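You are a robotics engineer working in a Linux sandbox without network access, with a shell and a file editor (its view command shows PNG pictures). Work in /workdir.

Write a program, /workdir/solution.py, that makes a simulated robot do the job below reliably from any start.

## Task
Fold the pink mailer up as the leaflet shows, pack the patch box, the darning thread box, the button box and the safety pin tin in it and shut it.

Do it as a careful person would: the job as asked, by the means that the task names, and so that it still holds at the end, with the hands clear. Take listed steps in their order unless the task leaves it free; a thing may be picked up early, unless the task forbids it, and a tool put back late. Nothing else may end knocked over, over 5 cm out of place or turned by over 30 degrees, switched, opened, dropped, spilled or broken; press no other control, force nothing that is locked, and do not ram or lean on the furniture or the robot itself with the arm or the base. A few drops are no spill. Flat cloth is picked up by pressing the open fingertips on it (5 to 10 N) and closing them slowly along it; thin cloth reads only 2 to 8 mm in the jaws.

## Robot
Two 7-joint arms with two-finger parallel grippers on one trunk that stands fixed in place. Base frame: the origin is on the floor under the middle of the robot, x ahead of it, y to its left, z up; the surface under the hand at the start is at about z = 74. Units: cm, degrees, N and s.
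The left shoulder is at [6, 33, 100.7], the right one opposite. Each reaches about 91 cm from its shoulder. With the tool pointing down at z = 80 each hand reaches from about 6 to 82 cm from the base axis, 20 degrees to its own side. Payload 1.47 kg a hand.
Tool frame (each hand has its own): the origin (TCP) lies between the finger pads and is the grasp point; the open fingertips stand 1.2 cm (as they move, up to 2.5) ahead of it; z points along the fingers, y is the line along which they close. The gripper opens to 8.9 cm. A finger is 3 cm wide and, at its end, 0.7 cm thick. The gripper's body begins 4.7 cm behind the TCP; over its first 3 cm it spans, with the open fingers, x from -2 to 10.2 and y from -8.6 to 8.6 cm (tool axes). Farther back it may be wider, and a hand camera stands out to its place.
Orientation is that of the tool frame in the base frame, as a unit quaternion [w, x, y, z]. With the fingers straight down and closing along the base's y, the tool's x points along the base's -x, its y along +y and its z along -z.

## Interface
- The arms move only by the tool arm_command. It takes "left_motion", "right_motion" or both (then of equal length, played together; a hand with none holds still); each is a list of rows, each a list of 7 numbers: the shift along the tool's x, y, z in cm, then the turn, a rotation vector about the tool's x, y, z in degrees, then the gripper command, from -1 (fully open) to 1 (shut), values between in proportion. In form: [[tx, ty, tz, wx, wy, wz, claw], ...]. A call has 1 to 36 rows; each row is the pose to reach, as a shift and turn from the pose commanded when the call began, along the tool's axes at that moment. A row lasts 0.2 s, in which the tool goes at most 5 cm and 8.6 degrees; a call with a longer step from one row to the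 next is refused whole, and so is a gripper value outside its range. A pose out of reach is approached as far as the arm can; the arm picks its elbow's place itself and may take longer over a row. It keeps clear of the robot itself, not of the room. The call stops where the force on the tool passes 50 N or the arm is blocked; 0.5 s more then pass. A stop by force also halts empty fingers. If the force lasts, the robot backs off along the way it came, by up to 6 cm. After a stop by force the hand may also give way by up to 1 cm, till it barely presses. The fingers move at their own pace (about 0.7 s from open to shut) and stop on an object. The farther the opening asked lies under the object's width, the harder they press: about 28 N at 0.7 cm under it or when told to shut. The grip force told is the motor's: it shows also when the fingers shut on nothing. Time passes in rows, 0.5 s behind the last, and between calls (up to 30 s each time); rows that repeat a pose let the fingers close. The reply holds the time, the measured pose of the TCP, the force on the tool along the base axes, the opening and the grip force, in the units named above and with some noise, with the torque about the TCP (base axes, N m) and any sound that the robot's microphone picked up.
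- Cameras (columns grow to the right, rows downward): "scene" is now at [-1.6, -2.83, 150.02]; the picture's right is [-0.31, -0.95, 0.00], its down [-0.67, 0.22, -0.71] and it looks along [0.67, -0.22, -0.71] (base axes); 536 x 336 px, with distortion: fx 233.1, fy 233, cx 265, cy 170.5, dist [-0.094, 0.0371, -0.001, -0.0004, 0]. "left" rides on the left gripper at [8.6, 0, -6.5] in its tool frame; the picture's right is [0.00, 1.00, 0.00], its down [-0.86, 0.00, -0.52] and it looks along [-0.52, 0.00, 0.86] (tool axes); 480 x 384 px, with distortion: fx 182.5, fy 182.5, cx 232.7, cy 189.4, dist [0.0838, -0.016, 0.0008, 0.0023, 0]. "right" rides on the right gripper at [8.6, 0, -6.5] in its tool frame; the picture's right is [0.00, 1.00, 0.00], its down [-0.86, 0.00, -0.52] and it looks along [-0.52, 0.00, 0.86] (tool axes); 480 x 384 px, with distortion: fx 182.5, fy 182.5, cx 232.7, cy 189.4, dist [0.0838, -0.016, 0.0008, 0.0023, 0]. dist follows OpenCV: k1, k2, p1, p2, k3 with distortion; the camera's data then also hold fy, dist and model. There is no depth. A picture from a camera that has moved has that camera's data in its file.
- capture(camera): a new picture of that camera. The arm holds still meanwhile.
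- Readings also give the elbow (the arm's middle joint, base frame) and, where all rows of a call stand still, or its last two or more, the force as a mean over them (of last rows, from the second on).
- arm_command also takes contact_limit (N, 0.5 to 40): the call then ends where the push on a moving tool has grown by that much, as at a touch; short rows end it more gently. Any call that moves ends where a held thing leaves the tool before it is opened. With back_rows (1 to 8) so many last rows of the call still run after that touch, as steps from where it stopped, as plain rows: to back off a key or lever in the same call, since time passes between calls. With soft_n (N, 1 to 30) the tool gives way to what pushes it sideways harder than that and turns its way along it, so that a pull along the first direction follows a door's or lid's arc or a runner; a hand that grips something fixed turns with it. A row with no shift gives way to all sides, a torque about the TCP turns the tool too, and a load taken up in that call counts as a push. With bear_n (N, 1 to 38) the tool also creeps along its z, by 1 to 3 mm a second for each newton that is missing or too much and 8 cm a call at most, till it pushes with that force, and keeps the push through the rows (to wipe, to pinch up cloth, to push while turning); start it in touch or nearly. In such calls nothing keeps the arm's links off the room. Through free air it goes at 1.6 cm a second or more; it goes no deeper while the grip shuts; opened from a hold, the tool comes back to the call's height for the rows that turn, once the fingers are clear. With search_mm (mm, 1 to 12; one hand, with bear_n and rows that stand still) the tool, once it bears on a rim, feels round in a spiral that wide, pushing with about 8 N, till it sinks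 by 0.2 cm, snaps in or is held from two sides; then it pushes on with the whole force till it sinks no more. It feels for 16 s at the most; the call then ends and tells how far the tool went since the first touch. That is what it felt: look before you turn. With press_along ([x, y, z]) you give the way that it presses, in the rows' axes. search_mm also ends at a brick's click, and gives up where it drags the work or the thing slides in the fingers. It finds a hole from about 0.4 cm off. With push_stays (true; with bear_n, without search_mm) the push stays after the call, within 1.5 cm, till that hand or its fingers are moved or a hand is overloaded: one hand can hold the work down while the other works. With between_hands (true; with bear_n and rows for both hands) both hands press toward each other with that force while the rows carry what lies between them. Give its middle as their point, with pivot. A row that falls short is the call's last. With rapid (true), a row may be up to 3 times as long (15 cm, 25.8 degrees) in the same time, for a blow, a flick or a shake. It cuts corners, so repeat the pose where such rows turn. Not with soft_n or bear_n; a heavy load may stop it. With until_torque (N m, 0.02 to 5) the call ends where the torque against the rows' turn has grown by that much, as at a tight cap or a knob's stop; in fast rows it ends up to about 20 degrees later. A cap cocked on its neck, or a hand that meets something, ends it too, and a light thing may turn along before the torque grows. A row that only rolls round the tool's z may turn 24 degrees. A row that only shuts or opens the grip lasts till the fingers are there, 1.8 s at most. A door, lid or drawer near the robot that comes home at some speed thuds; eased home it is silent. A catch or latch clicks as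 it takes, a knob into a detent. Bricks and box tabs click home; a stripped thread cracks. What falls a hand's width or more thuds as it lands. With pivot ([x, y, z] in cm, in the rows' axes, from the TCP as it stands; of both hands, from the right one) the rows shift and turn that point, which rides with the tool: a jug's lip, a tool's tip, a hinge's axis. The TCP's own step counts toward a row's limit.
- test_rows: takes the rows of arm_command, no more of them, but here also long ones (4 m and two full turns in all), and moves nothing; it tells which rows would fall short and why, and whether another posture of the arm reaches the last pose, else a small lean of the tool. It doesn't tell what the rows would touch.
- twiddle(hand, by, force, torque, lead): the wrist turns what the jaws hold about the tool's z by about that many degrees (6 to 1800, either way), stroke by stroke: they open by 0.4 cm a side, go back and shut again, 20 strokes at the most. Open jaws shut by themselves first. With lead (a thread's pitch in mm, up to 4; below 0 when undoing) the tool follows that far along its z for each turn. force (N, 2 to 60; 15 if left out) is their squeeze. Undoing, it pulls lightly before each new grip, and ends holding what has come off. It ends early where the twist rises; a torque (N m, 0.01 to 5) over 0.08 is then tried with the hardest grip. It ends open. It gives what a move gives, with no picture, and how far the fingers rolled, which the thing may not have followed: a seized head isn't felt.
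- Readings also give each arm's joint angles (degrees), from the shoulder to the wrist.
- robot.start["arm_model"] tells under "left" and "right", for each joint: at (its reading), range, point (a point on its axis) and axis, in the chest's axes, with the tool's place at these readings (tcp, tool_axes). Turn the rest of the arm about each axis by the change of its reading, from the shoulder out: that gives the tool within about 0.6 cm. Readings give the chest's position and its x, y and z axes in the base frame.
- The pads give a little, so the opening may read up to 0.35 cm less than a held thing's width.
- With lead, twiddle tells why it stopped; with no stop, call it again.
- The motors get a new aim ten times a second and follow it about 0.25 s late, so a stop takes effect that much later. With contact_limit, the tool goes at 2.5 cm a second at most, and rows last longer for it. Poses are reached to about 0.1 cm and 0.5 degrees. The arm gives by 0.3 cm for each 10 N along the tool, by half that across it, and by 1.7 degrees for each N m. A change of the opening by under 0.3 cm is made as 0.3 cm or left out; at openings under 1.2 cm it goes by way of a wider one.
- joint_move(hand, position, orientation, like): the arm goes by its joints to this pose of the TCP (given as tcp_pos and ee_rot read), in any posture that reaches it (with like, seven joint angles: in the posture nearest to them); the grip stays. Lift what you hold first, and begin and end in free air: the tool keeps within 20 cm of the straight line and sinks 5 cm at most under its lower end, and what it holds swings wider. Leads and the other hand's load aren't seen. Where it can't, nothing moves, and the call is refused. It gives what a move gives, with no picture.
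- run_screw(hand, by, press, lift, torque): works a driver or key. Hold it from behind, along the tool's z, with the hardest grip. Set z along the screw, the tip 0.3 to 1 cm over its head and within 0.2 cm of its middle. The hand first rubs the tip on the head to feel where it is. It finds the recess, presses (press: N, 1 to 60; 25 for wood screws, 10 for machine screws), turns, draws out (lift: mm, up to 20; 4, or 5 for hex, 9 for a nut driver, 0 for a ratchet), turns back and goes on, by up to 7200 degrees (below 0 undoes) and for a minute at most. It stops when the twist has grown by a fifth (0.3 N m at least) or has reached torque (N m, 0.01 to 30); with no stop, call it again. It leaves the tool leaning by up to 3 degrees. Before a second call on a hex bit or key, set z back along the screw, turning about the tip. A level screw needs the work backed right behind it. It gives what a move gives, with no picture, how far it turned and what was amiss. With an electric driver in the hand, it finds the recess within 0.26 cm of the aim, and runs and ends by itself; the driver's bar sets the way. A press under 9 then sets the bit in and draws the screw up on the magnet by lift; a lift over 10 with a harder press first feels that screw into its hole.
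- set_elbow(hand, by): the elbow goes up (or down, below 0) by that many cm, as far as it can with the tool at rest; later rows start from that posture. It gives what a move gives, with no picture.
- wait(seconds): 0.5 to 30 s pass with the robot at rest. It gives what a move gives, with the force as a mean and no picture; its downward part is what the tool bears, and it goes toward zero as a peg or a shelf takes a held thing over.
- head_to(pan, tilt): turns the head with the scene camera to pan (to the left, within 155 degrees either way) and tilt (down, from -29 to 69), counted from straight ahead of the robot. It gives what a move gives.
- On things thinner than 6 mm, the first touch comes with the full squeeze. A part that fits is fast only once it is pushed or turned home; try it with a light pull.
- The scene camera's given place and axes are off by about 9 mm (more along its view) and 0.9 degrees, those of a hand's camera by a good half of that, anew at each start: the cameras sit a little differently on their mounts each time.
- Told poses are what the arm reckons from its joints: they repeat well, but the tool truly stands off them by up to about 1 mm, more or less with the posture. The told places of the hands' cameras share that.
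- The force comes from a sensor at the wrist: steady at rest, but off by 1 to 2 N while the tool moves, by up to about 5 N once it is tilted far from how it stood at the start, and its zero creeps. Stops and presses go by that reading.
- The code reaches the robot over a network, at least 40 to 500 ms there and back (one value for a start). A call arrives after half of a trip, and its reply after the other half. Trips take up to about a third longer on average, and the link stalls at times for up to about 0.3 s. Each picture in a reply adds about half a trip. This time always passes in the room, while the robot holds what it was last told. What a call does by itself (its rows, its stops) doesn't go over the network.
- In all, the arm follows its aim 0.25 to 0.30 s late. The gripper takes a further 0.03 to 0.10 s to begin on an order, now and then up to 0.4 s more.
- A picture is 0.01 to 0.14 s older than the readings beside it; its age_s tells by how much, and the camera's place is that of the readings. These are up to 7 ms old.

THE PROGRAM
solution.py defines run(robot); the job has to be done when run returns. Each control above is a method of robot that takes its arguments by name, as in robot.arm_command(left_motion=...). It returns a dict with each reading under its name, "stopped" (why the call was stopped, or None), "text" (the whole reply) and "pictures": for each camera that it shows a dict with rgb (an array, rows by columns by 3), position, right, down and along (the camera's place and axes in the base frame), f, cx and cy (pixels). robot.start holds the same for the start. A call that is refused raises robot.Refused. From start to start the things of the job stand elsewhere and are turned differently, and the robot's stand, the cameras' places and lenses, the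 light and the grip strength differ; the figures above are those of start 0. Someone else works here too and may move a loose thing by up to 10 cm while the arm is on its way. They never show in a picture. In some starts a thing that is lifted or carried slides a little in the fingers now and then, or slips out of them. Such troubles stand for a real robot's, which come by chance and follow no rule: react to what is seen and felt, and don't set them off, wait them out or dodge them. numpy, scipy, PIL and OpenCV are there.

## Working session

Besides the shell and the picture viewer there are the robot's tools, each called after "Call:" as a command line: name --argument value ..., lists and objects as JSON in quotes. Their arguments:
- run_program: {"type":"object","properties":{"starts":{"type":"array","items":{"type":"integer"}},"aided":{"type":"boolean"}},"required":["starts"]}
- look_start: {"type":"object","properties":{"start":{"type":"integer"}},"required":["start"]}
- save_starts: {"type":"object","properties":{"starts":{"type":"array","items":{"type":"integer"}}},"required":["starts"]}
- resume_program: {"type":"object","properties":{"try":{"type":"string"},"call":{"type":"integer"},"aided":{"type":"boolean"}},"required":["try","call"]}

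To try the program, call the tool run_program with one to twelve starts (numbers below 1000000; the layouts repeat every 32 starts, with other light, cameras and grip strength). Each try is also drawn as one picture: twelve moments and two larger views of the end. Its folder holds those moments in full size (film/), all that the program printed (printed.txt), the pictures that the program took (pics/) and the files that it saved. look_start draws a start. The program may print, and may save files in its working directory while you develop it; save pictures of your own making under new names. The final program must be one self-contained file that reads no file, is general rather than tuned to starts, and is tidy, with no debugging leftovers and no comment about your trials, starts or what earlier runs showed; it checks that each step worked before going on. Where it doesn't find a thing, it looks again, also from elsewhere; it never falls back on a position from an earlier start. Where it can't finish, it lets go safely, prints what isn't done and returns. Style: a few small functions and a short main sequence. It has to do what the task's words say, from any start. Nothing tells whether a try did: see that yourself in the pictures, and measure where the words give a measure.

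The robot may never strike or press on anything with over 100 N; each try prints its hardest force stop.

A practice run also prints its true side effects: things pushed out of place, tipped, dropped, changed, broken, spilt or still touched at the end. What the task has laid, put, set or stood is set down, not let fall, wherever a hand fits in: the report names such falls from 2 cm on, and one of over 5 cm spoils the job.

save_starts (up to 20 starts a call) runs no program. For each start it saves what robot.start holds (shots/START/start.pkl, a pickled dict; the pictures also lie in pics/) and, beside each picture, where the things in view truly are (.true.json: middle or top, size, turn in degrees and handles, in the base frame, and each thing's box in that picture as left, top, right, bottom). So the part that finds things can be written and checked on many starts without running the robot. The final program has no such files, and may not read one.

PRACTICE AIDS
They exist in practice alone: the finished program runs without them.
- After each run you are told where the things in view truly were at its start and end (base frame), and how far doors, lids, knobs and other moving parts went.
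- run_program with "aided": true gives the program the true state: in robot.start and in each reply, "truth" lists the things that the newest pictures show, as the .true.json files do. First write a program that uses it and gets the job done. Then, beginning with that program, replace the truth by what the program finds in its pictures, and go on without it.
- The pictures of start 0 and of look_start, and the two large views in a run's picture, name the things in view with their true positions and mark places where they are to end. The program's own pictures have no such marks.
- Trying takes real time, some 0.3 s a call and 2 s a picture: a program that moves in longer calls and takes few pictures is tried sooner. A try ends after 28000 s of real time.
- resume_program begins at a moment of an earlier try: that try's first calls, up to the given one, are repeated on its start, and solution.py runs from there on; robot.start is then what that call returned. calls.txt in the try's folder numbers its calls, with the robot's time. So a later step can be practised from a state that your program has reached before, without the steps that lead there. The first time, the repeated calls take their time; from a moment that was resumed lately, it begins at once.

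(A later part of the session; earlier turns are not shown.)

```bash
cd /workdir && cat dev/sight.py dev/lay.py dev/dbg.py
```

```text
# ---------------------------------------------------------------- seeing

Shape = namedtuple('Shape', 'tint points normals heights')
PINK = (0.12, 0.35)


def shape(tint, *edges):
    """An outline to look for. Each edge is (x0, y0, x1, y1, height), with the thing on its right."""
    points, normals, heights = [], [], []
    for *ends, height in edges:
        first, second = np.reshape(ends, (2, 2))
        length = np.linalg.norm(second - first)
        for share in np.linspace(0, 1, int(length / 0.6) + 3)[1:-1]:
            points.append(first + share * (second - first))
            normals.append((second - first)[::-1] * [-1, 1] / length)
            heights.append(height)
    return Shape(np.array(tint), np.array(points), np.array(normals), np.array(heights))


def mirrored(edges):
    return [(x1, -y1, x0, -y0, height) for x0, y0, x1, y1, height in edges]


def prism(tint, corners, height):
    return shape(tint, *[(*corners[k - 1], *corners[k], height) for k in range(len(corners))])


def block(tint, length, width, height):
    return prism(tint, np.array([(1, 1), (1, -1), (-1, -1), (-1, 1)]) * (length / 2, width / 2), height)


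def placed(points, poses):
    """Points of a thing's own frame as seen from the base frame, for one pose (x, y, yaw) or many."""
    poses = np.asarray(poses, float)[..., None, :]
    cos, sin = cs(poses[..., 2])
    x, y = np.transpose(points)[:2]
    return np.stack([poses[..., 0] + cos * x - sin * y, poses[..., 1] + sin * x + cos * y], -1)


def grid(*axes):
    return np.stack(np.meshgrid(*axes, indexing='ij'), -1).reshape(-1, len(axes))


class View:
    """A picture. Colours are kept as log red/green, log blue/green and log green, less those of the table."""

    def __init__(self, picture, mount):
        self.picture, self.mount = picture, mount
        logs = np.log(cv2.GaussianBlur(np.float32(picture['rgb']), (0, 0), 0.6) + 4)
        self.colours = np.dstack([logs[..., 0] - logs[..., 1], logs[..., 2] - logs[..., 1], logs[..., 1]])
        seen = self.colour(grid(np.arange(35, 80), np.arange(-50, 50)), 0)
        brown = seen[(seen[:, 0] - seen[:, 1] > 0.38) & (seen[:, 1] > -0.7) & (seen[:, 0] < 0.45)]
        self.colours -= np.median(brown, 0) if len(brown) > 20 else (0.21, -0.3, 4.6)

    def camera(self):
        """Place and axes of the camera, corrected by how it sits on its mount."""
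        axes = np.transpose([self.picture[key] for key in ('right', 'down', 'along')])
        return (self.picture['position'] + axes @ self.mount[:3],
                axes @ Rotation.from_rotvec(self.mount[3:], degrees=True).as_matrix())

    def rays(self, spots, height):
        place, axes = self.camera()
        level = np.broadcast_to(TABLE + height, spots.shape[:-1])[..., None]
        return (np.concatenate([spots, level], -1) - place) @ axes

    def colour(self, spots, height):
        """The colours seen at these x, y and heights over the table; NaN where out of view."""
        rays, lens = self.rays(spots, height), self.picture
        x, y = np.moveaxis(rays[..., :2] / np.maximum(rays[..., 2:], 1e-3), -1, 0)
        k1, k2, p1, p2, _ = lens['dist']
        r = np.minimum(x * x + y * y, 4)
        gain = 1 + k1 * r + k2 * r * r
        column = lens['cx'] + lens['f'] * (x * gain + 2 * p1 * x * y + p2 * (r + 2 * x * x))
        row = lens['cy'] + lens['fy'] * (y * gain + 2 * p2 * x * y + p1 * (r + 2 * y * y))
        return np.stack([map_coordinates(self.colours[..., k], [row, column], order=1, cval=np.nan)
                         for k in range(3)], -1)

    def outline(self, thing, poses):
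        """Points, normals and heights of the silhouette: a side that faces the camera shows its foot."""
        points = placed(thing.points, poses)
        normals = placed(thing.points + thing.normals, poses) - points
        facing = ((self.camera()[0][:2] - points) * normals).sum(-1) > 0
        return points, normals, np.where(facing, 0.1, thing.heights)


def is_table(colour):
    return (np.hypot(colour[..., 0], colour[..., 1]) < 0.15) & (colour[..., 2] > -1.3)


def is_tinted(colour, tint):
    along = colour[..., :2] @ tint / np.dot(tint, tint)
    off = np.linalg.norm(colour[..., :2] - along[..., None] * tint, axis=-1) / np.linalg.norm(tint)
    return (along > 0.6) & (off < 0.45 * along) & (colour[..., 2] > -1.3)


def search(views, thing, poses):
    """The one of these poses at which most of the outline has the thing's colour within and table without."""
    inner = placed(0.8 * thing.points[::len(thing.points) // 3], poses)
    poses = poses[np.any([is_tinted(view.colour(inner, thing.heights.mean()), thing.tint) for view in views], (0, 2))]
    if not len(poses):
        return None
    few = Shape(thing.tint, *[part[::1 + len(part) // 40] for part in thing[1:]])
    margin = 0.4 + 0.03 * abs(thing.points).max()
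    score = 0
    for view in views:
        points, normals, heights = view.outline(few, poses)
        score += (is_tinted(view.colour(points - margin * normals, heights), thing.tint)
                  * is_table(view.colour(points + margin * normals, heights))).mean(1)
    return poses[score.argmax()]


def edges(view, thing, pose, reach):
    """Where the picture shows the outline, within reach of this pose: camera rays, heights and point numbers."""
    points, normals, heights = view.outline(thing, pose)
    steps = np.linspace(reach, -reach - 0.5, 48)
    colours = view.colour(points[:, None] + steps[:, None] * normals[:, None], heights[:, None])
    outside = colours[:, :4].mean(1)
    share = (colours - outside[:, None])[..., :2] @ thing.tint / (thing.tint @ thing.tint)
    first, each = (share > 0.5).argmax(1), np.arange(len(points))
    deeper = first + int(np.ceil(0.45 / (steps[0] - steps[1])))
    good = is_table(outside) & (first > 3) & (deeper < 48) & is_tinted(colours[each, deeper % 48], thing.tint)
    each, first = each[good], first[good]
    over = (share[each, first] - 0.5) / (share[each, first] - share[each, first - 1])
    offset = steps[first] + np.nan_to_num(over) * (steps[0] - steps[1])
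    return view.rays(points[each] + offset[:, None] * normals[each], heights[each]), heights[each], each


def misfit(view, thing, pose, rays, heights, each):
    place, axes = view.camera()
    rays = rays @ axes.T
    hits = place[:2] + rays[:, :2] * ((TABLE + heights - place[2]) / rays[:, 2])[:, None]
    own = (hits - pose[:2]) @ turn('z', pose[2])[:2, :2]
    return ((own - thing.points[each]) * thing.normals[each]).sum(1)


def fit(views, thing, pose, mounts=()):
    """Refine a pose, and with it these camera mounts. Also tells which points agree in which view."""
    def errors(values):
        for k, mount in enumerate(mounts):
            mount[:] = values[3 + 6 * k:9 + 6 * k]
        parts = [misfit(view, thing, values[:3], *seen) for view, seen in zip(views, found)]
        return np.concatenate([*parts, 0.02 * (values[:3] - pose), 0.1 * values[3:]])

    values = np.concatenate([pose, *mounts])
    for reach in (2.5, 1.5, 0.8, 0.8):
        found = [edges(view, thing, values[:3], reach) for view in views]
        values = least_squares(errors, values, loss='cauchy', f_scale=reach / 8).x
    errors(values)
    agreeing = np.zeros((len(views), len(thing.points)), bool)
    for row, view, seen in zip(agreeing, views, found):
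        row[seen[2]] = abs(misfit(view, thing, values[:3], *seen)) < 0.3
    return values[:3], agreeing


def spot(views, thing, poses):
    """The pose of a thing in these views, near one of these poses, or None."""
    pose = search(views, thing, poses)
    if pose is not None:
        pose, agreeing = fit(views, thing, pose)
        if agreeing.any(0).mean() > 0.35:
            return np.array([*pose[:2], wrapped(pose[2])])


CHAIN = [(-5.3, 14.4, -5.3, 17, 0.3), (-4.9, 17.8, -4.6, 25.2, 0.3), (-4.5, 25.3, -1.4, 25.3, 0.3),
         (1.4, 25.3, 4.5, 25.3, 0.3), (4.6, 25.2, 4.9, 17.8, 0.3), (5.3, 17, 5.3, 14.4, 0.3)]
FLAPS = [(-12.8, 1.3, -12.8, 8.8, 0.3), (-10.9, 13.7, -5.8, 13.7, 0.3), (5.8, 13.7, 10.9, 13.7, 0.3),
         (23.2, 7.75, 27.8, 7.75, 0.3), (29.85, 5.7, 29.85, 0, 0.3)]
FACE = [(-5.28, -9, -5.28, -1.5, 7.8), (-5.28, 1.5, -5.28, 9, 7.8)]
FLANK = [(-5.2, 9.47, 5, 9.47, 7.85)]
BLANK = shape(PINK, *CHAIN, *FLAPS, *mirrored(CHAIN + FLAPS))
CHAINS = shape(PINK, *CHAIN, *mirrored(CHAIN))
HALF_BOX = shape(PINK, *FACE, *FLANK, *mirrored(CHAIN))
BOX = shape(PINK, *FACE, *FLANK, *mirrored(FLANK))

ITEMS = {
    'patch box': block((-0.42, 0.68), 9.0, 5.2, 1.6),
    'darning thread box': block((-0.75, -0.1), 8.5, 5.0, 1.7),
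    'button box': block((-0.16, 0.23), 7.0, 4.4, 1.6),
    'safety pin tin': prism((-0.02, -1.2), 2.42 * cs(np.arange(0, -360, -15)).T, 1.6),
}

NEARBY = grid(np.arange(-12, 12.1, 1.5), np.arange(-12, 12.1, 1.5), np.arange(-30, 31, 5))
ANYWHERE = grid(np.arange(30, 80, 2), np.arange(-30, 31, 2), np.arange(-180, 180, 6))


def locate(c, poses, hands):
    """Look at the mailer with these hands, if need be from higher up. Gives its pose and the views."""
    for height in (19, 28):
        for hand in hands:
            hand.park(height)
        views = [hand.view() for hand in hands]
        pose = spot(views, c.outline, poses)
        if pose is not None:
            return pose, views
    raise Failed('the mailer is not in sight')


def look(c, hands=None):
    """Take up the mailer's frame anew. Gives the views of these hands, or of both."""
    c.frame, views = locate(c, c.frame + NEARBY, hands or c.hands)
    return views


def pink_at(c, view, xs, ys, height):
    """The share of these points of the mailer's frame at which the view shows card."""
    return is_tinted(view.colour(placed(grid(xs, ys), c.frame), height), PINK).mean()


# ---------------------------------------------------------------- laying the blank square

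MIDDLE = np.array([4.0, 0.0])
SPREAD = 15
PUSH_AT = [(-12.8, 3, 1, 0), (-12.8, 7.5, 1, 0), (-9.5, 13.7, 0, -1), (9.5, 13.7, 0, -1), (-5.3, 16.2, 1, 0),
           (5.3, 16.2, -1, 0), (-4.7, 23, 1, 0), (4.7, 23, -1, 0), (3, 25.3, 0, -1), (26.3, 7.75, 0, -1), (29.85, 1, -1, 0)]
SURVEY = [(-8, 5, 22, 0, 0, 180), (-4, 10, 26, 0, 30, 270), (-8, 8, 24, -25, 0, 360), (0, 22, 14, 0, 35, 270)]


def stand_by(c, blank):
    """Set the frame that the hands wait in to where they see this blank well."""
    middle = placed([MIDDLE], blank)[0]
    c.frame = np.array([np.clip(middle[0], 47, 55), np.clip(middle[1], -10, 10), 0])


def survey(c):
    """Look at the blank from several sides, which also tells how the hand cameras sit. Gives pose and views."""
    sightings = (spot([c.view(camera)], BLANK, ANYWHERE) for camera in ('scene', 'left', 'right'))
    stand_by(c, next((pose for pose in sightings if pose is not None), np.zeros(3)))
    blank, views = locate(c, ANYWHERE, c.hands)
    stand_by(c, blank)
    for hand in c.hands:
        for place in SURVEY:
            hand.go((*place, 8.9))
            views.append(hand.view())
        hand.park()
    blank, agreeing = fit(views, BLANK, blank, [c.mounts['left'], c.mounts['right']])
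    check(agreeing.mean(1).min() > 0.15, 'the blank moved while it was looked at')
    return blank, views


def clear_space(views, blank):
    """The near, far, right and left bounds of the bare table round the blank."""
    spots = grid(np.arange(15, 105), np.arange(-60, 60))
    colours = np.array([view.colour(spots, 0) for view in views])
    taken = ~(is_table(colours) | is_tinted(colours, PINK)).any(0)
    x, y = spots[cv2.medianBlur(np.uint8(taken).reshape(90, -1), 3).ravel() > 0].T
    middle = placed([MIDDLE], blank)[0]
    near = x[(abs(y - middle[1]) < 18) & (x < middle[0] - 10)].max(initial=15) + 0.5
    far = x[(abs(y - middle[1]) < 18) & (x > middle[0] + 10)].min(initial=105) - 0.5
    beside = y[(x > near + 4) & (x < far - 8)] - middle[1]
    return (near, far, middle[1] + beside[beside < -15].max(initial=-45),
            middle[1] + beside[beside > 15].min(initial=45))


def work_place(space):
    """In good reach, with most of the front wall on the table and room for the hands at both sides."""
    near, far, right, left = space
    room = max((left - right) / 2 - 31, 0)
    return np.array([max(near + 10.5, min(46, far - 34)), np.clip(0, *((left + right) / 2 + [-room, room])), 0])


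def pushed(poses, pushes):
    """Where the blank comes to lie; a push is (x, y, way x, way y, length) in the blank's own frame."""
    x, y, way_x, way_y, length = np.moveaxis(pushes, -1, 0)
    lever = (x - MIDDLE[0]) * way_y - y * way_x
    slide = length * SPREAD ** 2 / (SPREAD ** 2 + lever ** 2)
    swing = np.degrees(slide * lever / SPREAD ** 2)
    shift = MIDDLE[0] * (1 - np.exp(1j * np.radians(swing))) + slide * (way_x + 1j * way_y) * np.exp(0.5j * np.radians(swing))
    shift = shift * np.exp(1j * np.radians(poses[..., 2]))
    return poses + np.stack(np.broadcast_arrays(shift.real, shift.imag, swing), -1)


def best_push(blank, goal, space):
    """The first of the two pushes on its edges that bring the blank nearest to the goal."""
    near, far, right, left = space
    half = np.array([(*edge, length) for edge in PUSH_AT for length in (1, 2, 3.5, 5.5, 8, 11)])
    pushes = np.vstack([half, half * [1, -1, 1, -1, 1]])

    def after(poses):
        ends = pushed(poses[..., None, :], pushes)
        x, y = np.moveaxis(placed(pushes[:, :2] - 4 * pushes[:, 2:4], poses), -1, 0)
        barred = (x < near) | (x > far - 9) | (y < right + 1) | (y > left - 1) | (np.hypot(x - 6, abs(y) - 33) > 69)
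        x, y = np.moveaxis(placed(BLANK.points[::8], ends), -1, 0)
        crowding = np.max([x - far + 2, right - y, y - left, 0 * x], (0, -1))
        miss = np.linalg.norm(placed([MIDDLE], ends) - placed([MIDDLE], goal), axis=-1)[..., 0]
        return ends, miss + 0.2 * abs(wrapped(ends[..., 2] - goal[2])) + 2 * crowding + 100 * barred

    ends, first = after(blank)
    return pushes[(0.4 * first + np.minimum(after(ends)[1].min(1), first)).argmin()]


def push_blank(c, blank, push):
    """Set shut fingers on the table behind an edge and push it along."""
    poses = pushed(blank, push * [[1, 1, 1, 1, share] for share in (0, 0, 0.33, 0.67, 1, 1)])
    finger = np.array([placed([push[:2] - back * push[2:4]], pose)[0]
                       for back, pose in zip((2.6, 1.5, 1.5, 1.5, 1.5, 2), poses)])
    hand = c.left if finger[0, 1] > 0 else c.right
    spins = hand.side * (poses[:, 2] + np.degrees(np.arctan2(push[3], push[2])))
    spins += (spins.mean() - 215) % 180 + 215 - spins.mean()
    path = [hand.way([*place, 0], 0, 0, 0.08, 0, 0, spin, 0) for place, spin in zip(finger, spins)]
    hand.follow([path[0] + 8 * UP, path[0] + 1.5 * UP])
    if not hand.follow(path[:1], 0.5, contact_limit=8) or hand.height() < 0.2:
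        hand.follow(path[1:], 1)


def lay_square(c):
    """Push the blank by its edges until it lies square in front of the robot."""
    blank, views = survey(c)
    space = clear_space(views, blank)
    goal = work_place(space)
    for _ in range(25):
        if abs(goal - blank)[:2].max() < 1.6 and abs(wrapped(blank[2])) < 4:
            c.frame = np.array([*blank[:2], wrapped(blank[2])])
            return
        push_blank(c, blank, best_push(blank, goal, space))
        blank, _ = locate(c, ANYWHERE, c.hands)
        stand_by(c, blank)
    raise Failed('the blank does not come to lie square')

# ---------------- development helpers ----------------
def dprint(*a,**k):
    with open('log.txt','a') as f: print(*a,file=f)
np.set_printoptions(precision=1, suppress=True, linewidth=200)
_SH={'left':'L','right':'R','front':'f','back':'b','ear':'E','wall':'W','inner':'i','outer':'o','top':'t','lid':'l','wing':'G','tuck':'T','flap':''}
ANG={}
def angles(r):
    a={''.join(_SH[w] for w in t['name'].split()[2:]):t['now'] for t in r.get('truth',[]) if 'now' in t}
    ANG.update(a); return a
def thing(r,name='pink mailer'):
    for t in r.get('truth',[]):
        if t['name']==name: return t
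def true_frame(c):
    m=thing(c.last)
    if m: c.frame=np.array([*m['centre'][:2],(m['yaw']+90+180)%360-180])
    return c.frame
def dbg_panels(A):
    g=lambda k:A.get(k,0.)
    def H(p,ax,a):
        T=np.eye(4); R=Rotation.from_rotvec(np.array(ax,float)*a,degrees=True).as_matrix(); p=np.array([*p,.15]); T[:3,:3]=R; T[:3,3]=p-R@p; return T
    rect=lambda x0,x1,y0,y1:[(x0,y0),(x1,y0),(x1,y1),(x0,y1)]
    P={'base':(np.eye(4),rect(-5.15,5.15,-9.3,9.3))}
    f=H((-5.13,0),(0,1,0),g('fW')); b=H((5.16,0),(0,-1,0),g('bW')); l=b@H((12.88,0),(0,-1,0),g('l'))
    P['fW']=(f,rect(-12.8,-5.13,-9,9)); P['bW']=(b,rect(5.16,12.88,-9,9)); P['l']=(l,rect(12.88,22.84,-8.22,8.22))
    P['T']=(l@H((22.84,0),(0,-1,0),g('T')),[(22.84,-7.75),(28.5,-7.75),(29.85,-6.4),(29.85,6.4),(28.5,7.75),(22.84,7.75)])
    for n,s in (('L',1),('R',-1)):
        m=lambda q,sx=1:[(sx*x,s*y) for x,y in q]; ax=(s,0,0)
        ear=[(5.45,9),(12.65,9),(12.55,11.2),(11.1,13.7),(5.45,13.7)]
        P[n+'fE']=(f@H((0,9*s),ax,g(n+'fE')),m(ear,-1)); P[n+'bE']=(b@H((0,9*s),ax,g(n+'bE')),m(ear))
        P[n+'G']=(l@H((0,8.22*s),ax,g(n+'lG')),m([(13.1,8.22),(13.3,9.6),(14.3,11.7),(16,13.8),(18,15.2),(19.8,14.5),(21.2,11.6),(22.3,8.22)]))
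        o=H((0,9.32*s),ax,g(n+'oW')); t=o@H((0,17.02*s),ax,g(n+'Wt')); i=t@H((0,17.7*s),ax,g(n+'iW'))
        P[n+'oW']=(o,m(rect(-5.3,5.3,9.32,17.02))); P[n+'iW']=(i,m([(-4.9,17.7),(4.9,17.7),(4.6,25.3),(-4.6,25.3)]))
    return P
def dbg_grip(w):
    t=fingertip(w); out={}
    def box(x0,x1,y0,y1,z0,z1,s=.8):
        g=np.meshgrid(*[np.linspace(a,b,max(2,int(abs(b-a)/s)+1)) for a,b in ((x0,x1),(y0,y1),(z0,z1))]); return np.stack(g,-1).reshape(-1,3)
    both=lambda p:np.vstack([p,p*[1,-1,1]])
    out['tip']=both(box(-1.5,1.5,w/2,w/2+.6,t-1.1,t-.05,.3))
    out['finger']=both(box(-1.4,1.4,w/2,w/2+1.15,t-4,t-1.2,.4))
    k=5+.41*w
    out['knuckle']=both(np.vstack([box(-1.5,1.5,w/2+1,w/2+2.5,t-5.7,t-5.2,.6),box(-1.6,1.6,1,k,-5,-3.8,.6)]))
    out['body']=box(-3.7,3.7,-4.6,4.6,-12,-6,1.2); out['palm']=box(-2,2,-4,4,-6,-4.7,1.)
    out['conn']=box(-5.8,-3.7,-1.5,1.5,-12.2,-8.3,1.); out['cam']=box(3.7,11,-2.1,2.1,-10,-6.6,1.)
    out['wrist']=box(-4,4,-4,4,-28,-12,2.)
    return out
def dbg_near(c,h,A=None,lim=.45,way=None):
    place,axes=h.pose() if way is None else tool_pose(way); w=float(h.read('width')) if way is None else way[6]
    Q=turn('z',c.frame[2]); M=np.array([*c.frame[:2],TABLE]); res=[]
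    pan=dbg_panels(ANG if A is None else A)
    for gn,p in dbg_grip(max(w,0)).items():
        q=(p@axes.T+place-M)@Q
        if gn!='tip' and q[:,2].min()<lim: res.append(f'{gn}-table{q[:,2].min():.1f}')
        for pn,(T,poly) in pan.items():
            u=(q-T[:3,3])@T[:3,:3]; v=u[abs(u[:,2]-.15)<lim+.3]
            if not len(v): continue
            poly=np.array(poly); e=np.roll(poly,-1,0)-poly; n=np.c_[e[:,1],-e[:,0]]/np.linalg.norm(e,axis=1)[:,None]
            if (n[0]@(poly.mean(0)-poly[0]))>0: n=-n
            d=np.hypot(np.maximum(((v[:,None,:2]-poly)*n).sum(-1).max(1),0),np.maximum(abs(v[:,2]-.15)-.15,0)).min()
            if d<lim: res.append(f'{gn}-{pn}{d:.1f}')
    return res
def dbg_hands(pa,wa,pb,wb):
    from scipy.spatial import cKDTree
    P=[np.vstack(list(dbg_grip(max(w,0)).values()))@p[1].T+p[0] for p,w in ((pa,wa),(pb,wb))]
    return cKDTree(P[0]).query(P[1][::3],distance_upper_bound=4)[0].min()
_last={}
import sys,pickle
def caller():
    f=sys._getframe(1); names=[]
    while f:
        n=f.f_code.co_name
        if n in ('attempt','run'): break
        if n not in ('_dcall','call','follow','go','bear','_dview','view','wait','log','caller','<listcomp>','<genexpr>','_dspot','_dpink','_dsteps'): names.append(n)
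        f=f.f_back
    return '<'.join(names[:2])
def log(c,tag='',h=None,full=False):
    r=c.last; A=angles(r); m=thing(r); Q=turn('z',c.frame[2]); s=f'#{c.n} {tag}'
    for k in ([h] if h else []):
        s+=f" {k.name[0].upper()}{(Q.T@(k.here()[:3]-[*c.frame[:2],TABLE]))} F{Q.T@k.read('contact_force')}"
        if k.read('gripper_force')>5 and k.read('width')>.1: s+=f" w{k.read('width'):.2f}"
    s+=' '+' '.join(f'{k}={v:.0f}' for k,v in sorted(A.items()) if (abs(v-_last.get(k,0))>1.5 or full and abs(v)>1.5))
    _last.update({k:v for k,v in A.items() if abs(v-_last.get(k,0))>1.5})
    if m:
        d=np.r_[Q[:2,:2].T@(m['centre'][:2]-c.frame[:2]),(m['yaw']+90-c.frame[2]+180)%360-180]
        if abs(d[:2]).max()>.25 or abs(d[2])>1.4 or m['tilt']>1: s+=f" dM{d} tilt{m['tilt']}"
    dprint(s)
_call=Cell.call; Cell.n=0
def _dcall(c,control,**a):
    r=_call(c,control,**a); c.n+=1; angles(r)
    for h in c.hands:
        if f'{h.name}_motion' in a and not r['stopped']: h.opening=(1-a[f'{h.name}_motion'][-1][6])*4.45
    with open('trace.txt','a') as f: f.write(repr((c.n,control,[(h.here().round(1).tolist(),r[h.name+'_joint angles'],r[h.name+'_elbow']) for h in (c.left,c.right)],dict(ANG),caller()))+'\n')
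    ex=[x for x in r['text'].split('head pan, tilt')[-1].split('\n')[1:] if x and not x.startswith(('stops so far','Pictures','truth','hardest press'))]
    ex+=[l for l in r['text'].split('head pan, tilt')[0].split('\n') if 'reach' in l or 'sound' in l or 'hear' in l]
    ex=[x.replace('; the commanded pose is now the measured one','') for x in ex if 'as much as was asked' not in x]
    if control!='capture': log(c,caller()+(' JM' if control=='joint_move' else ''),c.left if 'left_motion' in a else c.right if 'right_motion' in a else None)
    if ex and control!='capture': dprint(f'  !{c.n} {caller()}',' | '.join(ex)[:220],flush=True)
    return r
Cell.call=_dcall
_steps=Hand.steps
def _dsteps(h,ways,speed):
    out=_steps(h,ways,speed); o=h.other
    if out and np.linalg.norm(np.array(out)[:,:3]-o.here()[:3],axis=1).min()<35:
        d=min(dbg_hands(tool_pose(w),w[6],o.pose(),float(o.read('width'))) for w in out[::max(1,len(out)//8)]+[out[-1]])
        if d<.8: dprint(f'  !{h.cell.n+1} HANDS {d:.1f} {caller()}')
    return out
Hand.steps=_dsteps
_spot=spot
def _dspot(views,what,poses):
    pose=_spot(views,what,poses); c=_cell[0]; name=next((k for k,v in ITEMS.items() if v is what),'pink mailer'); t=thing(c.last,name); e=''
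    if pose is None: dprint(f'  see#{c.n} {name[:4]} NONE {caller()}'); return
    if t:
        e=pose-[*t['centre'][:2],t['yaw']+90*(name[1]=='i')]; e[2]=wrapped(e[2]) if name[1]=='i' else (e[2]+90)%180-90
        e=np.array2string(e,precision=2)
    ag=fit(views,what,pose)[1]
    dprint(f'  see#{c.n} {name[:4]} {pose} err{e} share {ag.any(0).mean():.2f} {caller()}')
    return pose
spot=_dspot
_pink=pink_at
def _dpink(c,*a):
    v=_pink(c,*a); dprint(f'  pink#{c.n} {v:.2f} {caller()}'); return v
pink_at=_dpink
_fit=fit
def _dfit(views,what,pose,mounts=()):
    r=_fit(views,what,pose,mounts)
    if mounts: dprint('  mounts',*mounts,np.array2string(r[1].mean(1),precision=2))
    return r
fit=_dfit
_cell=[]; _init=Cell.__init__
def _dinit(c,robot): _init(c,robot); _cell[:]=[c]
Cell.__init__=_dinit
_view=Cell.view
def _dview(c,camera):
    v=_view(c,camera)
    with open('views.pkl','ab') as f: pickle.dump((c.n,camera,{**v.picture,'rgb':cv2.imencode('.png',v.picture['rgb'])[1]},v.mount.copy(),c.frame.copy(),c.last.get('truth'),caller()),f)
    return v
Cell.view=_dview
_attempt=attempt
def attempt(c,name,*a):
    dprint(f'>> {c.n} {name} | frame={c.frame.round(2).tolist()} mounts={[m.round(2).tolist() for m in c.mounts.values()][:2]}'); ok=_attempt(c,name,*a)
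    dprint(f'== {c.n} {name} {ok}',' '.join(f'{k}={v:.0f}' for k,v in sorted(ANG.items()) if abs(v)>1.5)); return ok
_check=check
def check(cond,trouble):
    if not cond: dprint(f'  FAIL#{_cell[0].n} {trouble}')
    _check(cond,trouble)
def resumed(robot,frame=None,openings=None,outline=None,mounts=None):
    c=Cell(robot)
    for h,o in zip(c.hands,openings or (None,None)):
        if o is not None: h.opening=o
    if frame is None: true_frame(c)
    else: c.frame=np.array(frame,float)
    if outline is not None: c.outline=outline
    for k,m in zip(('left','right'),mounts or ()): c.mounts[k][:]=m
    return c
```

```bash
cd /workdir && ls runs | tail -20 && cat old/*.py | head -0; ls old; cat dev/sum.py; sed -n '/raise the back/,$p' runs/054_start21/log.txt | head -70
```

```text
046_start19
047_start0
047_start2
047_start27
048_start2
049_start12
049_start26
050_start12
051_start12
051_start28
052_start2
052_start21
052_start7
053_start21
053_start7
054_start21
054_start7
055_start7
056_start21
056_start7
core.py
dbg.py
lay.py
sight.py
steps.py
import sys,glob,re,numpy as np
for d in sorted(glob.glob(f'runs/{sys.argv[1]}*')):
    L=open(d+'/log.txt').read().split('\n'); T=[eval(l) for l in open(d+'/trace.txt')]
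    e=max(T[4:],key=lambda t:-t[2][1][2][1]); print('=====',d[5:],'calls',len(T),'R elbow',e[2][1][2][1],e[0],e[4])
    for l in L:
        m=re.search(r'err\[(.*)\] share (\S+)',l)
        big=m and (abs(np.array(m[1].split(),float))>[.35,.35,1.5 if 'safe' not in l else 999]).any()
        m2=re.search(r'share (\S+)',l)
        if 'see#1 ' in l: continue
        if l.startswith('  FAIL') or 'NONE' in l or big or (m2 and float(m2[1])<.5) or (l.startswith('  !') and 'left the tool' not in l and 'click' not in l) or ('pack' in l and 'left the tool' in l and 'rise' not in l): print(l[:150])
    print('pink',' '.join(l.split()[1] for l in L if l.startswith('  pink')))
    print([l for l in L if l.startswith('==')][-1][:220])
>> 65 raise the back wall | frame=[46.06, -10.06, -1.59] mounts=[[-0.08, 0.38, -0.28, 0.39, 0.18, -0.16], [0.16, 0.73, 0.21, -0.2, -0.06, 0.4]]
#66 raise_back L[26.3  5.3  0.7] F[0.7 4.1 0.1]  dM[ 0.3 -0.1 -1.4] tilt0
#67 raise_back L[13.7  4.6 19.3] F[ 0.2  0.1 -0.7] T=3 bW=68 l=9 dM[ 0.5 -0.3 -2.4] tilt0
#68 raise_back L[25.3  5.   6.5] F[ 0.1  0.3 -0.7] bW=28 l=1 dM[ 0.5 -0.3 -2.4] tilt0
#69 rise<park R[-0.5 -3.2  7.7] F[ 0.1  0.2 -0.7]  dM[ 0.4 -0.3 -3.4] tilt0
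  !69 rise<park stopped in row 3 (right hand): the held thing left the tool
#70 rise<park R[ 0.2 -3.2 14. ] F[0.2 0.4 0. ]  dM[ 0.4 -0.3 -3.4] tilt0
#71 park<locate JM  dM[ 0.4 -0.3 -3.4] tilt0
  see#72 pink [ 46.6 -10.4  -4.6] err[ 0.09 -0.01  0.43] share 0.42 locate<look
  pink#72 1.00 raise_back
#73 pin<raise_back R[ -0. -20.  10.] F[ 0.   0.  -0.4] 
#74 pin<raise_back R[  0.1 -20.    1.6] F[0.1 0.3 0. ] 
#75 press<pin R[  0.2 -19.9   0.9] F[-5.2  2.5 30.7] w8.48 
#76 press<pin R[  0.1 -19.9   0.9] F[-2.2  0.5 31. ] w8.51 
#77 raise_back L[-8.5  5.1 16.2] F[0.  2.1 1.4] RWt=3 RbE=-9 RiW=2 RoW=7 l=8 dM[-0.1 -0.2 -0.4] tilt11
#78 raise_back L[1.5 4.9 5.8] F[ 0.5 -0.1  4. ] LbE=-3 RWt=-1 RbE=-2 RoW=-0 bW=137 l=3 dM[ 0.4 -0.2 -1.4] tilt0
#79 raise_back L[0.9 4.9 4.6] F[-1.5  3.7 25.2] LbE=-16 RbE=-16 bW=145 dM[ 0.4 -0.2 -1.4] tilt0
#80 raise_back L[0.7 4.9 4.3] F[-2.9  3.2 20.4] LbE=-25 RbE=-25 bW=148 dM[ 0.4 -0.2 -1.4] tilt0
#81 raise_back L[0.6 4.9 4.1] F[-5.6  4.3 22.3] LbE=-31 RbE=-31 bW=150 dM[ 0.4 -0.2 -1.4] tilt0
#82 raise_back L[0.4 4.9 3.9] F[-5.8  3.8 19.9] LbE=-38 RbE=-38 dM[ 0.4 -0.2 -1.4] tilt0
#83 raise_back L[0.3 4.9 3.6] F[-8.   4.6 20.6] LbE=-46 RbE=-46 bW=154 dM[ 0.4 -0.2 -1.4] tilt0
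#84 raise_back L[0.6 4.8 3.1] F[-1.1  0.2 13. ] LbE=-58 bW=157 fW=32 dM[ 0.4 -0.2 -1.4] tilt0
#85 raise_back L[0.5 4.8 2.7] F[-1.9 -0.6 11.3] LbE=-69 bW=160 dM[ 0.4 -0.2 -1.4] tilt0
#86 raise_back L[0.5 4.8 2.7] F[-0.2 -1.4  8.9] LbE=-72 dM[ 0.4 -0.2 -1.4] tilt0
#87 raise_back L[0.5 4.8 2.8] F[ 1.3 -2.5  6.3]  dM[ 0.4 -0.2 -1.4] tilt0
#88 raise_back L[0.5 4.8 2.8] F[ 1.4 -2.8  5.6]  dM[ 0.4 -0.2 -1.4] tilt0
#89 raise_back L[0.5 4.8 2.9] F[ 2.1 -2.9  4.5]  dM[ 0.4 -0.2 -1.4] tilt0
#90 raise_back L[0.5 4.8 2.9] F[ 2.  -2.8  4.5] LbE=-70 dM[ 0.4 -0.2 -1.4] tilt0
#91 raise_back L[0.5 4.8 2.9] F[ 1.9 -2.   4.5]  dM[ 0.4 -0.2 -1.4] tilt0
#92 raise_back L[0.5 4.8 2.9] F[ 1.8 -2.   4.4]  dM[ 0.4 -0.2 -1.4] tilt0
#93 raise_back L[0.5 4.8 2.9] F[ 1.9 -1.9  4.4]  dM[ 0.4 -0.2 -1.4] tilt0
#94 raise_back L[13.9 20.1 21.7] F[-0.2 -0.1 -0.2] RbE=-39 bW=98 dM[ 0.4 -0.2 -1.4] tilt0
#95 park<locate JM  dM[ 0.4 -0.2 -1.4] tilt0
#96 rise<park R[ -0.5 -19.8   6. ] F[-0.   0.2  0.2]  dM[ 0.4 -0.2 -1.4] tilt0
  !96 rise<park stopped in row 3 (right hand): the held thing left the tool
#97 rise<park R[  0.1 -20.   14. ] F[ 0.1  0.2 -0.3] T=1 dM[ 0.4 -0.2 -1.4] tilt0
#98 park<locate JM LbE=-39 dM[ 0.4 -0.2 -1.4] tilt0
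  see#100 pink [ 47.1 -10.7  -5.9] err[ 0.11 -0.06  0.1 ] share 0.95 locate<look
  pink#100 0.00 raise_back
  pink#100 0.00 raise_back
  FAIL#100 the back wall does not stand
  see#102 pink [ 47.1 -10.7  -5.9] err[ 0.12 -0.06  0.09] share 0.94 locate<look
#103 pin<raise_back R[-0.1 -2.9 10. ] F[ 0.2  0.5 -0.1]  dM[2.7 6.2 9.9] tilt0
#104 pin<raise_back R[ 0.1 -3.   1.7] F[ 0.2  0.4 -0.2]  dM[2.7 6.2 9.9] tilt0
#105 press<pin R[ 0.4 -2.9  1.1] F[-6.5 -3.2 34.1] RfE=-2 fW=25 dM[2.7 6.2 9.9] tilt0
#106 press<pin R[ 0.3 -2.9  1.1] F[-0.6  1.6 32.9]  dM[2.7 6.2 9.9] tilt0
#107 raise_back L[26.2  5.1  0.7] F[-0.4  0.1 -0.4]  dM[2.7 6.2 9.9] tilt0
#108 raise_back L[13.9  5.  19.3] F[-0.2  0.3  0. ]  dM[2.7 6.2 9.9] tilt0
#109 raise_back L[25.2  5.   6.4] F[-0.3  0.3 -0.2]  dM[2.7 6.2 9.9] tilt0
#110 rise<park R[-0.4 -3.1  7.5] F[ 0.2  0.2 -0.2] bW=95 fW=28 dM[2.1 5.7 7.9] tilt0
  !110 rise<park stopped in row 3 (right hand): the held thing left the tool
#111 rise<park R[ 0.3 -2.9 14. ] F[ 0.1  0.1 -0.4]  dM[2.1 5.7 7.9] tilt0
#112 park<locate JM  dM[2.1 5.7 7.9] tilt0
  see#113 pink [49.9 -5.3  2.1] err[ 0.1  -0.12  0.15] share 0.50 locate<look
  pink#113 0.00 raise_back
  FAIL#113 the finger missed the lid
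#114 park<let_go JM 
#115 rise<let_go L[22.6 -3.8 19. ] F[0.  0.2 0. ] 
#116 park<let_go JM 
  see#118 pink [49.9 -5.3  2.2] err[ 0.15 -0.14  0.17] share 0.89 locate<look
#119 pin<raise_back R[ 0.7 -3.2 11.3] F[-1.  -4.  20.1] RlG=2 bW=91 l=5 dM[0.7 3.8 1.8] tilt0
#120 pin<raise_back R[-0.9 -2.7  1.1] F[-1.5 -0.8 14.3] RbE=-30 RfE=1 RlG=-1 RoW=3 l=15 dM[ 4.9  4.8 14.8] tilt26
#121 press<pin R[-0.8 -2.7  1. ] F[-7.5 -3.4 31.8] w2.21  dM[ 4.9  4.8 13.8] tilt26
#122 press<pin R[-0.9 -2.7  1.1] F[ 1.2  2.5 32.2]  dM[ 4.9  4.8 13.8] tilt26
#123 raise_back L[26.2  5.   0.8] F[-0.5  0.5 -0.3]  dM[ 4.9  4.8 13.8] tilt26
#124 raise_back L[14.1  4.9 19.3] F[-0.3  0.5  0. ]  dM[ 4.9  4.8 13.8] tilt26
#125 raise_back L[25.2  5.   6.7] F[ 0.   0.6 -0.3]  dM[ 4.9  4.8 13.8] tilt26
#126 rise<park R[-1.7 -3.   7.4] F[ 0.1 -0.  -0.5] RoW=0 bW=86 dM[ 5.1  4.4 12.8] tilt0
  !126 rise<park stopped in row 3 (right hand): the held thing left the tool
#127 rise<park R[-1.  -2.7 14. ] F[ 0.2  0.3 -0.5] LbE=-30 dM[ 5.1  4.4 12.8] tilt0
```

```bash
cd /workdir && grep -n "def " old/s*.py | head -50; sed -n '/^def behind_lid/,/^def pinch_front/p' old/steps.py
```

```text
old/sight.py:9:def shape(tint, *edges):
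old/sight.py:22:def mirrored(edges):
old/sight.py:26:def prism(tint, corners, height):
old/sight.py:30:def block(tint, length, width, height):
old/sight.py:34:def placed(points, poses):
old/sight.py:42:def grid(*axes):
old/sight.py:49:    def __init__(self, picture, mount):
old/sight.py:57:    def camera(self):
old/sight.py:63:    def rays(self, spots, height):
old/sight.py:68:    def colour(self, spots, height):
old/sight.py:80:    def outline(self, thing, poses):
old/sight.py:88:def is_table(colour):
old/sight.py:92:def is_tinted(colour, tint):
old/sight.py:98:def search(view, thing, poses):
old/sight.py:112:def edges(view, thing, pose, reach):
old/sight.py:128:def misfit(view, thing, pose, rays, heights, each):
old/sight.py:136:def fit(views, thing, pose, mounts=()):
old/sight.py:138:    def errors(values):
old/steps.py:8:def pin(hand, x, y, width):
old/steps.py:15:def lift_edge(hand, edge, inward, length, grip, height):
old/steps.py:19:    def spot(advance, z):
old/steps.py:22:    def arc(z):
old/steps.py:41:def front_spot(angle, y=3):
old/steps.py:46:def back_spot(angle, radius=21, lean=45):
old/steps.py:51:def raise_walls(c):
old/steps.py:83:def pinch_front(hand):
old/steps.py:91:def let_go(hand):
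old/steps.py:100:def fold_ear(hand, end):
old/steps.py:114:def roll_spot(angle):
old/steps.py:125:def roll_side(hand, holder):
old/steps.py:146:def swap(c, holder, worker):
old/steps.py:157:def pack(hand, item, level):
old/steps.py:180:def hold_rim(hand):
old/steps.py:187:def wing_spot(angle):
old/steps.py:194:def fold_wing(hand):
old/steps.py:203:def flap_spot(angle, width, y=5.2):
old/steps.py:209:def fold_flap(hand):
old/steps.py:220:def fork_spot(lid, flap, width=5.8):
old/steps.py:227:def shut_lid(hand):
```

```bash
cd /workdir && sed -n 1,82p old/steps.py; grep -n "" runs/047_start27/log.txt | sed -n 15,60p | cut -c1-150
```

```text
FRONT, BACK, SIDE, RIM = 5.13, 5.16, 9.32, 7.85
HOLD = (0, 35, 270)
DEEP = 2.9


def pin(hand, x, y, width):
    """Hold the flat card down with open fingers."""
    hand.go((x, y, 10, *HOLD, width))
    hand.go((x, y, 3, *HOLD, width), (x, y, 1.7, *HOLD, width), speed=2.5)
    hand.press(32)


def lift_edge(hand, edge, inward, length, grip, height):
    """Raise a flat edge by the friction of one pad and lay it back, so that it stays a little up."""
    inward = np.array(inward)

    def spot(advance, z):
        return (*(edge + inward * (advance + 4.445)), z + 0.2, *(-2.6 * inward), grip, 8.9)

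    def arc(z):
        return length - np.sqrt(length ** 2 - z ** 2)

    frame = hand.cell.frame
    along = (hand.way(frame, *spot(1, 0)) - hand.way(frame, *spot(0, 0)))[:3]
    for _ in range(3):
        hand.go(spot(-1.2, 9))
        hand.go(spot(-1.2, 2), spot(-1.2, 0), speed=1.5)
        hand.bear([hand.way(frame, *spot(-1.2, 0.07))] * 14, 8, along)
        start = (hand.here() - hand.way(frame, *spot(0, 0)))[:3] @ along
        log(hand.cell, 'pre', hand)
        hand.go(*[spot(start + 0.15 * min(z, 1) + 0.01 * z + arc(z), z) for z in (0.2, 0.4, 0.7, *np.linspace(1, height, 12))])
        held = hand.read('contact_force') @ along < -1
        log(hand.cell, 'lift', hand)
        hand.go(*[spot(start + arc(z), z) for z in np.linspace(height, 4, 5)], spot(-2, 4), speed=2)
        if held:
            return


def front_spot(angle, y=3):
    x, z = np.array([-FRONT, 0.15]) + 6.3 * cs(180 - angle) + 0.6 * cs(270 - angle)
    return (x, y, max(z, 0.7), -40, 0, 270, 0)


def back_spot(angle, radius=21, lean=45):
    x, z = np.array([BACK, 0.15]) + radius * cs(angle) + (0.3 + 1.5 * cs(angle)[1]) * cs(angle - 90)
    return (x, 5, max(z, 0.7), 0, lean, 360, 0)


def raise_walls(c):
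    L, R = c.left, c.right
    L.go((-10, 8, 14, -2.6, 0, 270, 8.9))
    pin(R, 9.3, 0, 4.5)
    lift_edge(L, (-12.8, 3), (1, 0), 17.8, 270, 12)
    L.go((-16, 3, 6, -40, 0, 270, 0), (-14.5, 3, 0.7, -40, 0, 270, 0), front_spot(0))
    R.rise(10)
    pin(R, 0, 3, 2); log(c, 'pin', R)
    L.go(*[front_spot(a) for a in range(10, 81, 10)], speed=1.5); log(c, 'fw', L)
    L.go(front_spot(50), (-15, 3, 7, -40, 0, 270, 0), (-12, 12, 16, 0, 0, 300, 0),
         (10, 22, 16, 0, 45, 360, 0), (26, 12, 8, 0, 45, 360, 0), (26, 10, 0.7, 0, 45, 360, 0), back_spot(0))
    L.go(*[back_spot(a) for a in range(10, 71, 10)], speed=2); log(c, 'bw', L)
    L.go(*[back_spot(a) for a in range(60, 19, -10)]); log(c, 'bw', L)
    R.rise(12); true_frame(c)
    pin(R, 0, 20, 8); log(c, 'pin', R)
    L.go(*[back_spot(a) for a in range(30, 131, 10)], back_spot(134, 21, 15), speed=2); log(c, 'bw', L)
    L.go(back_spot(133, 8, 15), (1.2, 5, 5.5, 0, 15, 360, 0), speed=2); log(c, 'bw', L)
    L.go((0.4, 5, 3.2, 0, 15, 360, 0), speed=0.5)
    for _ in range(14):
        way = L.here()
        way[2] += max(TABLE + DEEP - way[2], -0.25 if L.read('contact_force')[2] < 21 else 0)
        L.follow([way]); log(c, 'press', L)
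    L.go(back_spot(130, 9, 15), back_spot(125, 21, 15), back_spot(120),
         *[back_spot(a) for a in range(110, 69, -10)], (14, 20, 22, 0, 45, 360, 0), speed=2); log(c, 'rel', L); dprint(ANG['bW'])
    L.go((-14, 18, 18, 0, 0, 300, 0), (-15, -3, 9, -40, 0, 270, 0), (-14, -3, 3, -40, 0, 270, 0), front_spot(20, -3))
    L.go(*[front_spot(a, -3) for a in range(30, 146, 5)], speed=1.5); log(c, 'fw', L)
    L.press(13); log(c, 'press', L)
    c.call('wait', seconds=10)
    L.go(*[front_spot(a, -3) for a in range(130, 59, -10)], (-12, 6, 12, -40, 0, 270, 0), (-8, 22, 16, 0, 45, 360, 0), (-8, 22, 16, 0, 45, 540, 0)); log(c, 'rel', L, True)
    R.rise(14)

grep: runs/047_start27/log.txt: No such file or directory
```

```bash
cd /workdir && sed -n '/start the front/,$p' runs/054_start7/log.txt | head -48 | cut -c1-170; cat runs/055_start7/log.txt | cut -c1-170 | head -40
```

```text
>> 37 start the front and back creases | frame=[51.32, -2.85, -0.0] mounts=[[0.36, -0.07, -0.05, -0.34, 0.17, -1.08], [0.14, -0.54, 0.69, -0.3, 0.1, -0.15]]
#38 start_creases L[-12.    7.9  13.9] F[-0.   0.2  0.2] 
#39 pin<start_creases R[ 9.2  0.1 10. ] F[-0.8 -0.5 -0.2] 
#40 pin<start_creases R[9.4 0.  1.7] F[-0.9 -0.7  0.2] 
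#41 press<pin R[9.6 0.1 1.1] F[-10.2  -6.2  31.3] w4.75 
#42 press<pin R[9.2 0.1 1.1] F[-2.6  1.  32.8] w4.72 
#43 lift_front_edge<start_creases L[-9.5  3.   9.2] F[0.5 0.4 0. ] 
#44 lift_front_edge<start_creases L[-9.5  3.   0.2] F[0.2 0.1 0.2] 
#45 lift_front_edge<start_creases L[-8.5  3.   0.1] F[-8.   1.2  3.1] 
#46 lift_front_edge<start_creases L[-3.5  3.  12.4] F[-6.   1.2  3.7] RoW=4 bW=38 fW=11 dM[ 1.  -0.1  0. ] tilt38
#47 lift_front_edge<start_creases L[-10.    3.1   4. ] F[ 0.2  0.2 -0.3] LoW=2 bW=12 fW=1 dM[ 0.1 -0.1  0. ] tilt12
#48 start_creases L[-11.4   2.9   0.7] F[-0.   0.4  0.2]  dM[ 0.1 -0.1  0. ] tilt13
#49 rise<pin R[ 8.6 -0.4  7. ] F[-1.4 -0.7 -0.6] LoW=1 RoW=1 dM[-0.1 -0.3  0. ] tilt13
  !49 rise<pin stopped in row 3 (right hand): the held thing left the tool
#50 rise<pin R[ 9.3  0.2 10. ] F[-0.8 -0.6  0. ]  dM[-0.1 -0.3  0. ] tilt13
#51 pin<start_creases R[-0.1 -3.1 10. ] F[-0.7 -0.5 -0.1]  dM[-0.1 -0.3  0. ] tilt13
#52 pin<start_creases R[ 0.1 -3.   2. ] F[-1.6 -1.1  7.1] fW=10 dM[ 0.1 -0.3 -1. ] tilt8
#53 press<pin R[ 0.2 -2.9  1.1] F[-8.5 -4.6 32.9] fW=25 dM[ 0.2 -0.2 -2. ] tilt0
#54 press<pin R[ 0.1 -2.9  1.1] F[-1.3  2.2 33.6]  dM[ 0.2 -0.2 -2. ] tilt0
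#55 start_creases L[-6.8  3.   6.4] F[-2.4 -0.2  1.2] fW=78 dM[ 0.2 -0.2 -2. ] tilt0
#56 start_creases L[-15.    3.    6.8] F[-0.1  0.1  0.4] fW=38 dM[ 0.2 -0.2 -2. ] tilt0
#57 start_creases L[-12.  12.  16.] F[-0.1  0.1  0.1]  dM[ 0.2 -0.2 -2. ] tilt0
== 57 start the front and back creases True bW=12 fW=38
>> 57 raise the back wall | frame=[51.32, -2.85, -0.0] mounts=[[0.36, -0.07, -0.05, -0.34, 0.17, -1.08], [0.14, -0.54, 0.69, -0.3, 0.1, -0.15]]
#58 raise_back L[26.1  5.1  0.6] F[-0.5  1.   1.8]  dM[ 0.2 -0.2 -2. ] tilt0
#59 raise_back L[13.9  4.9 19.3] F[1.1 0.2 0. ] T=3 bW=66 l=9 dM[ 0.2 -0.2 -2. ] tilt0
#60 raise_back L[25.2  5.   6.5] F[ 0.2  0.5 -0.3] bW=28 l=1 dM[ 0.2 -0.3 -2. ] tilt0
#61 rise<park R[-0.6 -3.4  7.6] F[-1.1 -0.7  0.1]  dM[-0.  -0.5 -2. ] tilt0
  !61 rise<park stopped in row 3 (right hand): the held thing left the tool
#62 rise<park R[ 0.1 -2.9 14. ] F[-0.7 -0.5  0.1]  dM[-0.  -0.5 -2. ] tilt0
#63 park<locate JM  dM[-0.  -0.5 -2. ] tilt0
  see#64 pink [51.5 -3.2 -2.4] err[ 0.24  0.14 -0.44] share 0.48 locate<look
  pink#64 1.00 raise_back
#65 pin<raise_back R[ -0.  -19.9  10. ] F[-0.9 -0.5 -0.2] 
#66 pin<raise_back R[  0.  -20.    1.7] F[-0.9 -0.5  0. ] 
#67 press<pin R[  0.2 -19.9   1. ] F[-7.4  0.1 32.5] w8.41 
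#68 press<pin R[  0.  -19.9   1. ] F[-3.7  1.7 33.1] w8.41 
#69 raise_back L[-8.5  5.1 16.2] F[-0.1  2.9  1.7] RWt=4 RbE=-9 RiW=2 RoW=7 l=8 dM[-0.3 -0.5  0.4] tilt12
#70 raise_back L[-6.8  5.6 14.9] F[ 1.1 -0.8 -0.2] RWt=-0 RbE=-1 RiW=0 RoW=-0 T=1 l=4 dM[-0.8 -2.3  7.4] tilt0
  !70 raise_back stopped in row 3 (right hand): the force on the tool passed its limit at 50 N (the readings are from after the stop)
  FAIL#70 stopped in row 3 (right hand): the force on the tool passed its limit at 50 N (the readings are from after the stop); the commanded pose is now the measured one
#71 rise<let_go L[-6.8  5.8 19. ] F[0.1 0.  0.3] RlG=5 bW=115 dM[-1.1 -2.4  8.4] tilt0
#72 park<let_go JM fW=29 dM[-1.1 -2.4  8.4] tilt0
#73 rise<let_go R[  0.3 -20.3  18.8] F[-1.  -0.6 -0.2] RlG=1 l=1 dM[-1.1 -2.4  8.4] tilt0
#74 park<let_go JM  dM[-1.1 -2.4  8.4] tilt0
  see#76 pink [50.5 -5.4  5.7] err[ 0.16  0.07 -0.34] share 1.00 locate<look
#77 pin<raise_back R[-0.1 -3.  10. ] F[-0.8 -0.7  0. ] bW=66
#78 pin<raise_back R[ 0.  -3.   1.7] F[-1.  -0.4  0.5] 
#1  L[23.9  5.   9.7] F[0.1 0.6 0. ] RoW=4 dM[-0.2 -0.2  0.4] tilt6
    30 []
#2  L[22.1  5.  12.7] F[ 0.4  0.3 -0.1] l=2 dM[-0.2 -0.2  0.4] tilt6
    40 []
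#3  L[19.8  5.1 15.4] F[0.5 0.6 0. ] RWt=2 l=4 dM[-0.2 -0.2  0.4] tilt6
    50 []
#4  L[17.   4.9 17.4] F[ 0.9  0.3 -0.4] RiW=2 RoW=3 dM[-0.2 -0.2  0.4] tilt6
    60 []
#5  L[14.   5.  19.3] F[1.1 0.4 0.1] l=6 dM[-0.2 -0.2  0.4] tilt6
    70 []
#6  L[10.5  5.  20.6] F[1.3 0.7 0.2]  dM[-0.3 -0.2  0.4] tilt6
    80 []
#7  L[ 7.   5.1 21.1] F[ 0.7  0.2 -0.3]  dM[-0.3 -0.2  0.4] tilt6
    90 []
#8  L[ 3.3  5.  21.1] F[0.9 0.4 0.1]  dM[-0.3 -0.1  0.4] tilt4
    100 []
#9  L[-0.5  5.  20.5] F[1.1 0.4 0.4] RWt=-1 RoW=0 dM[-0.3 -0.1  0.4] tilt0
    110 []
#10  L[-3.9  5.  19.2] F[0.8 0.  0.6]  dM[-0.3 -0.1  0.4] tilt0
    120 []
#11  L[-7.2  5.  17.2] F[0.5 0.  0.6]  dM[-0.3 -0.1  0.4] tilt0
    130 []
#12  L[-8.5  5.1 16.2] F[0.8 0.3 0.5]  dM[-0.3 -0.1  0.4] tilt0
```

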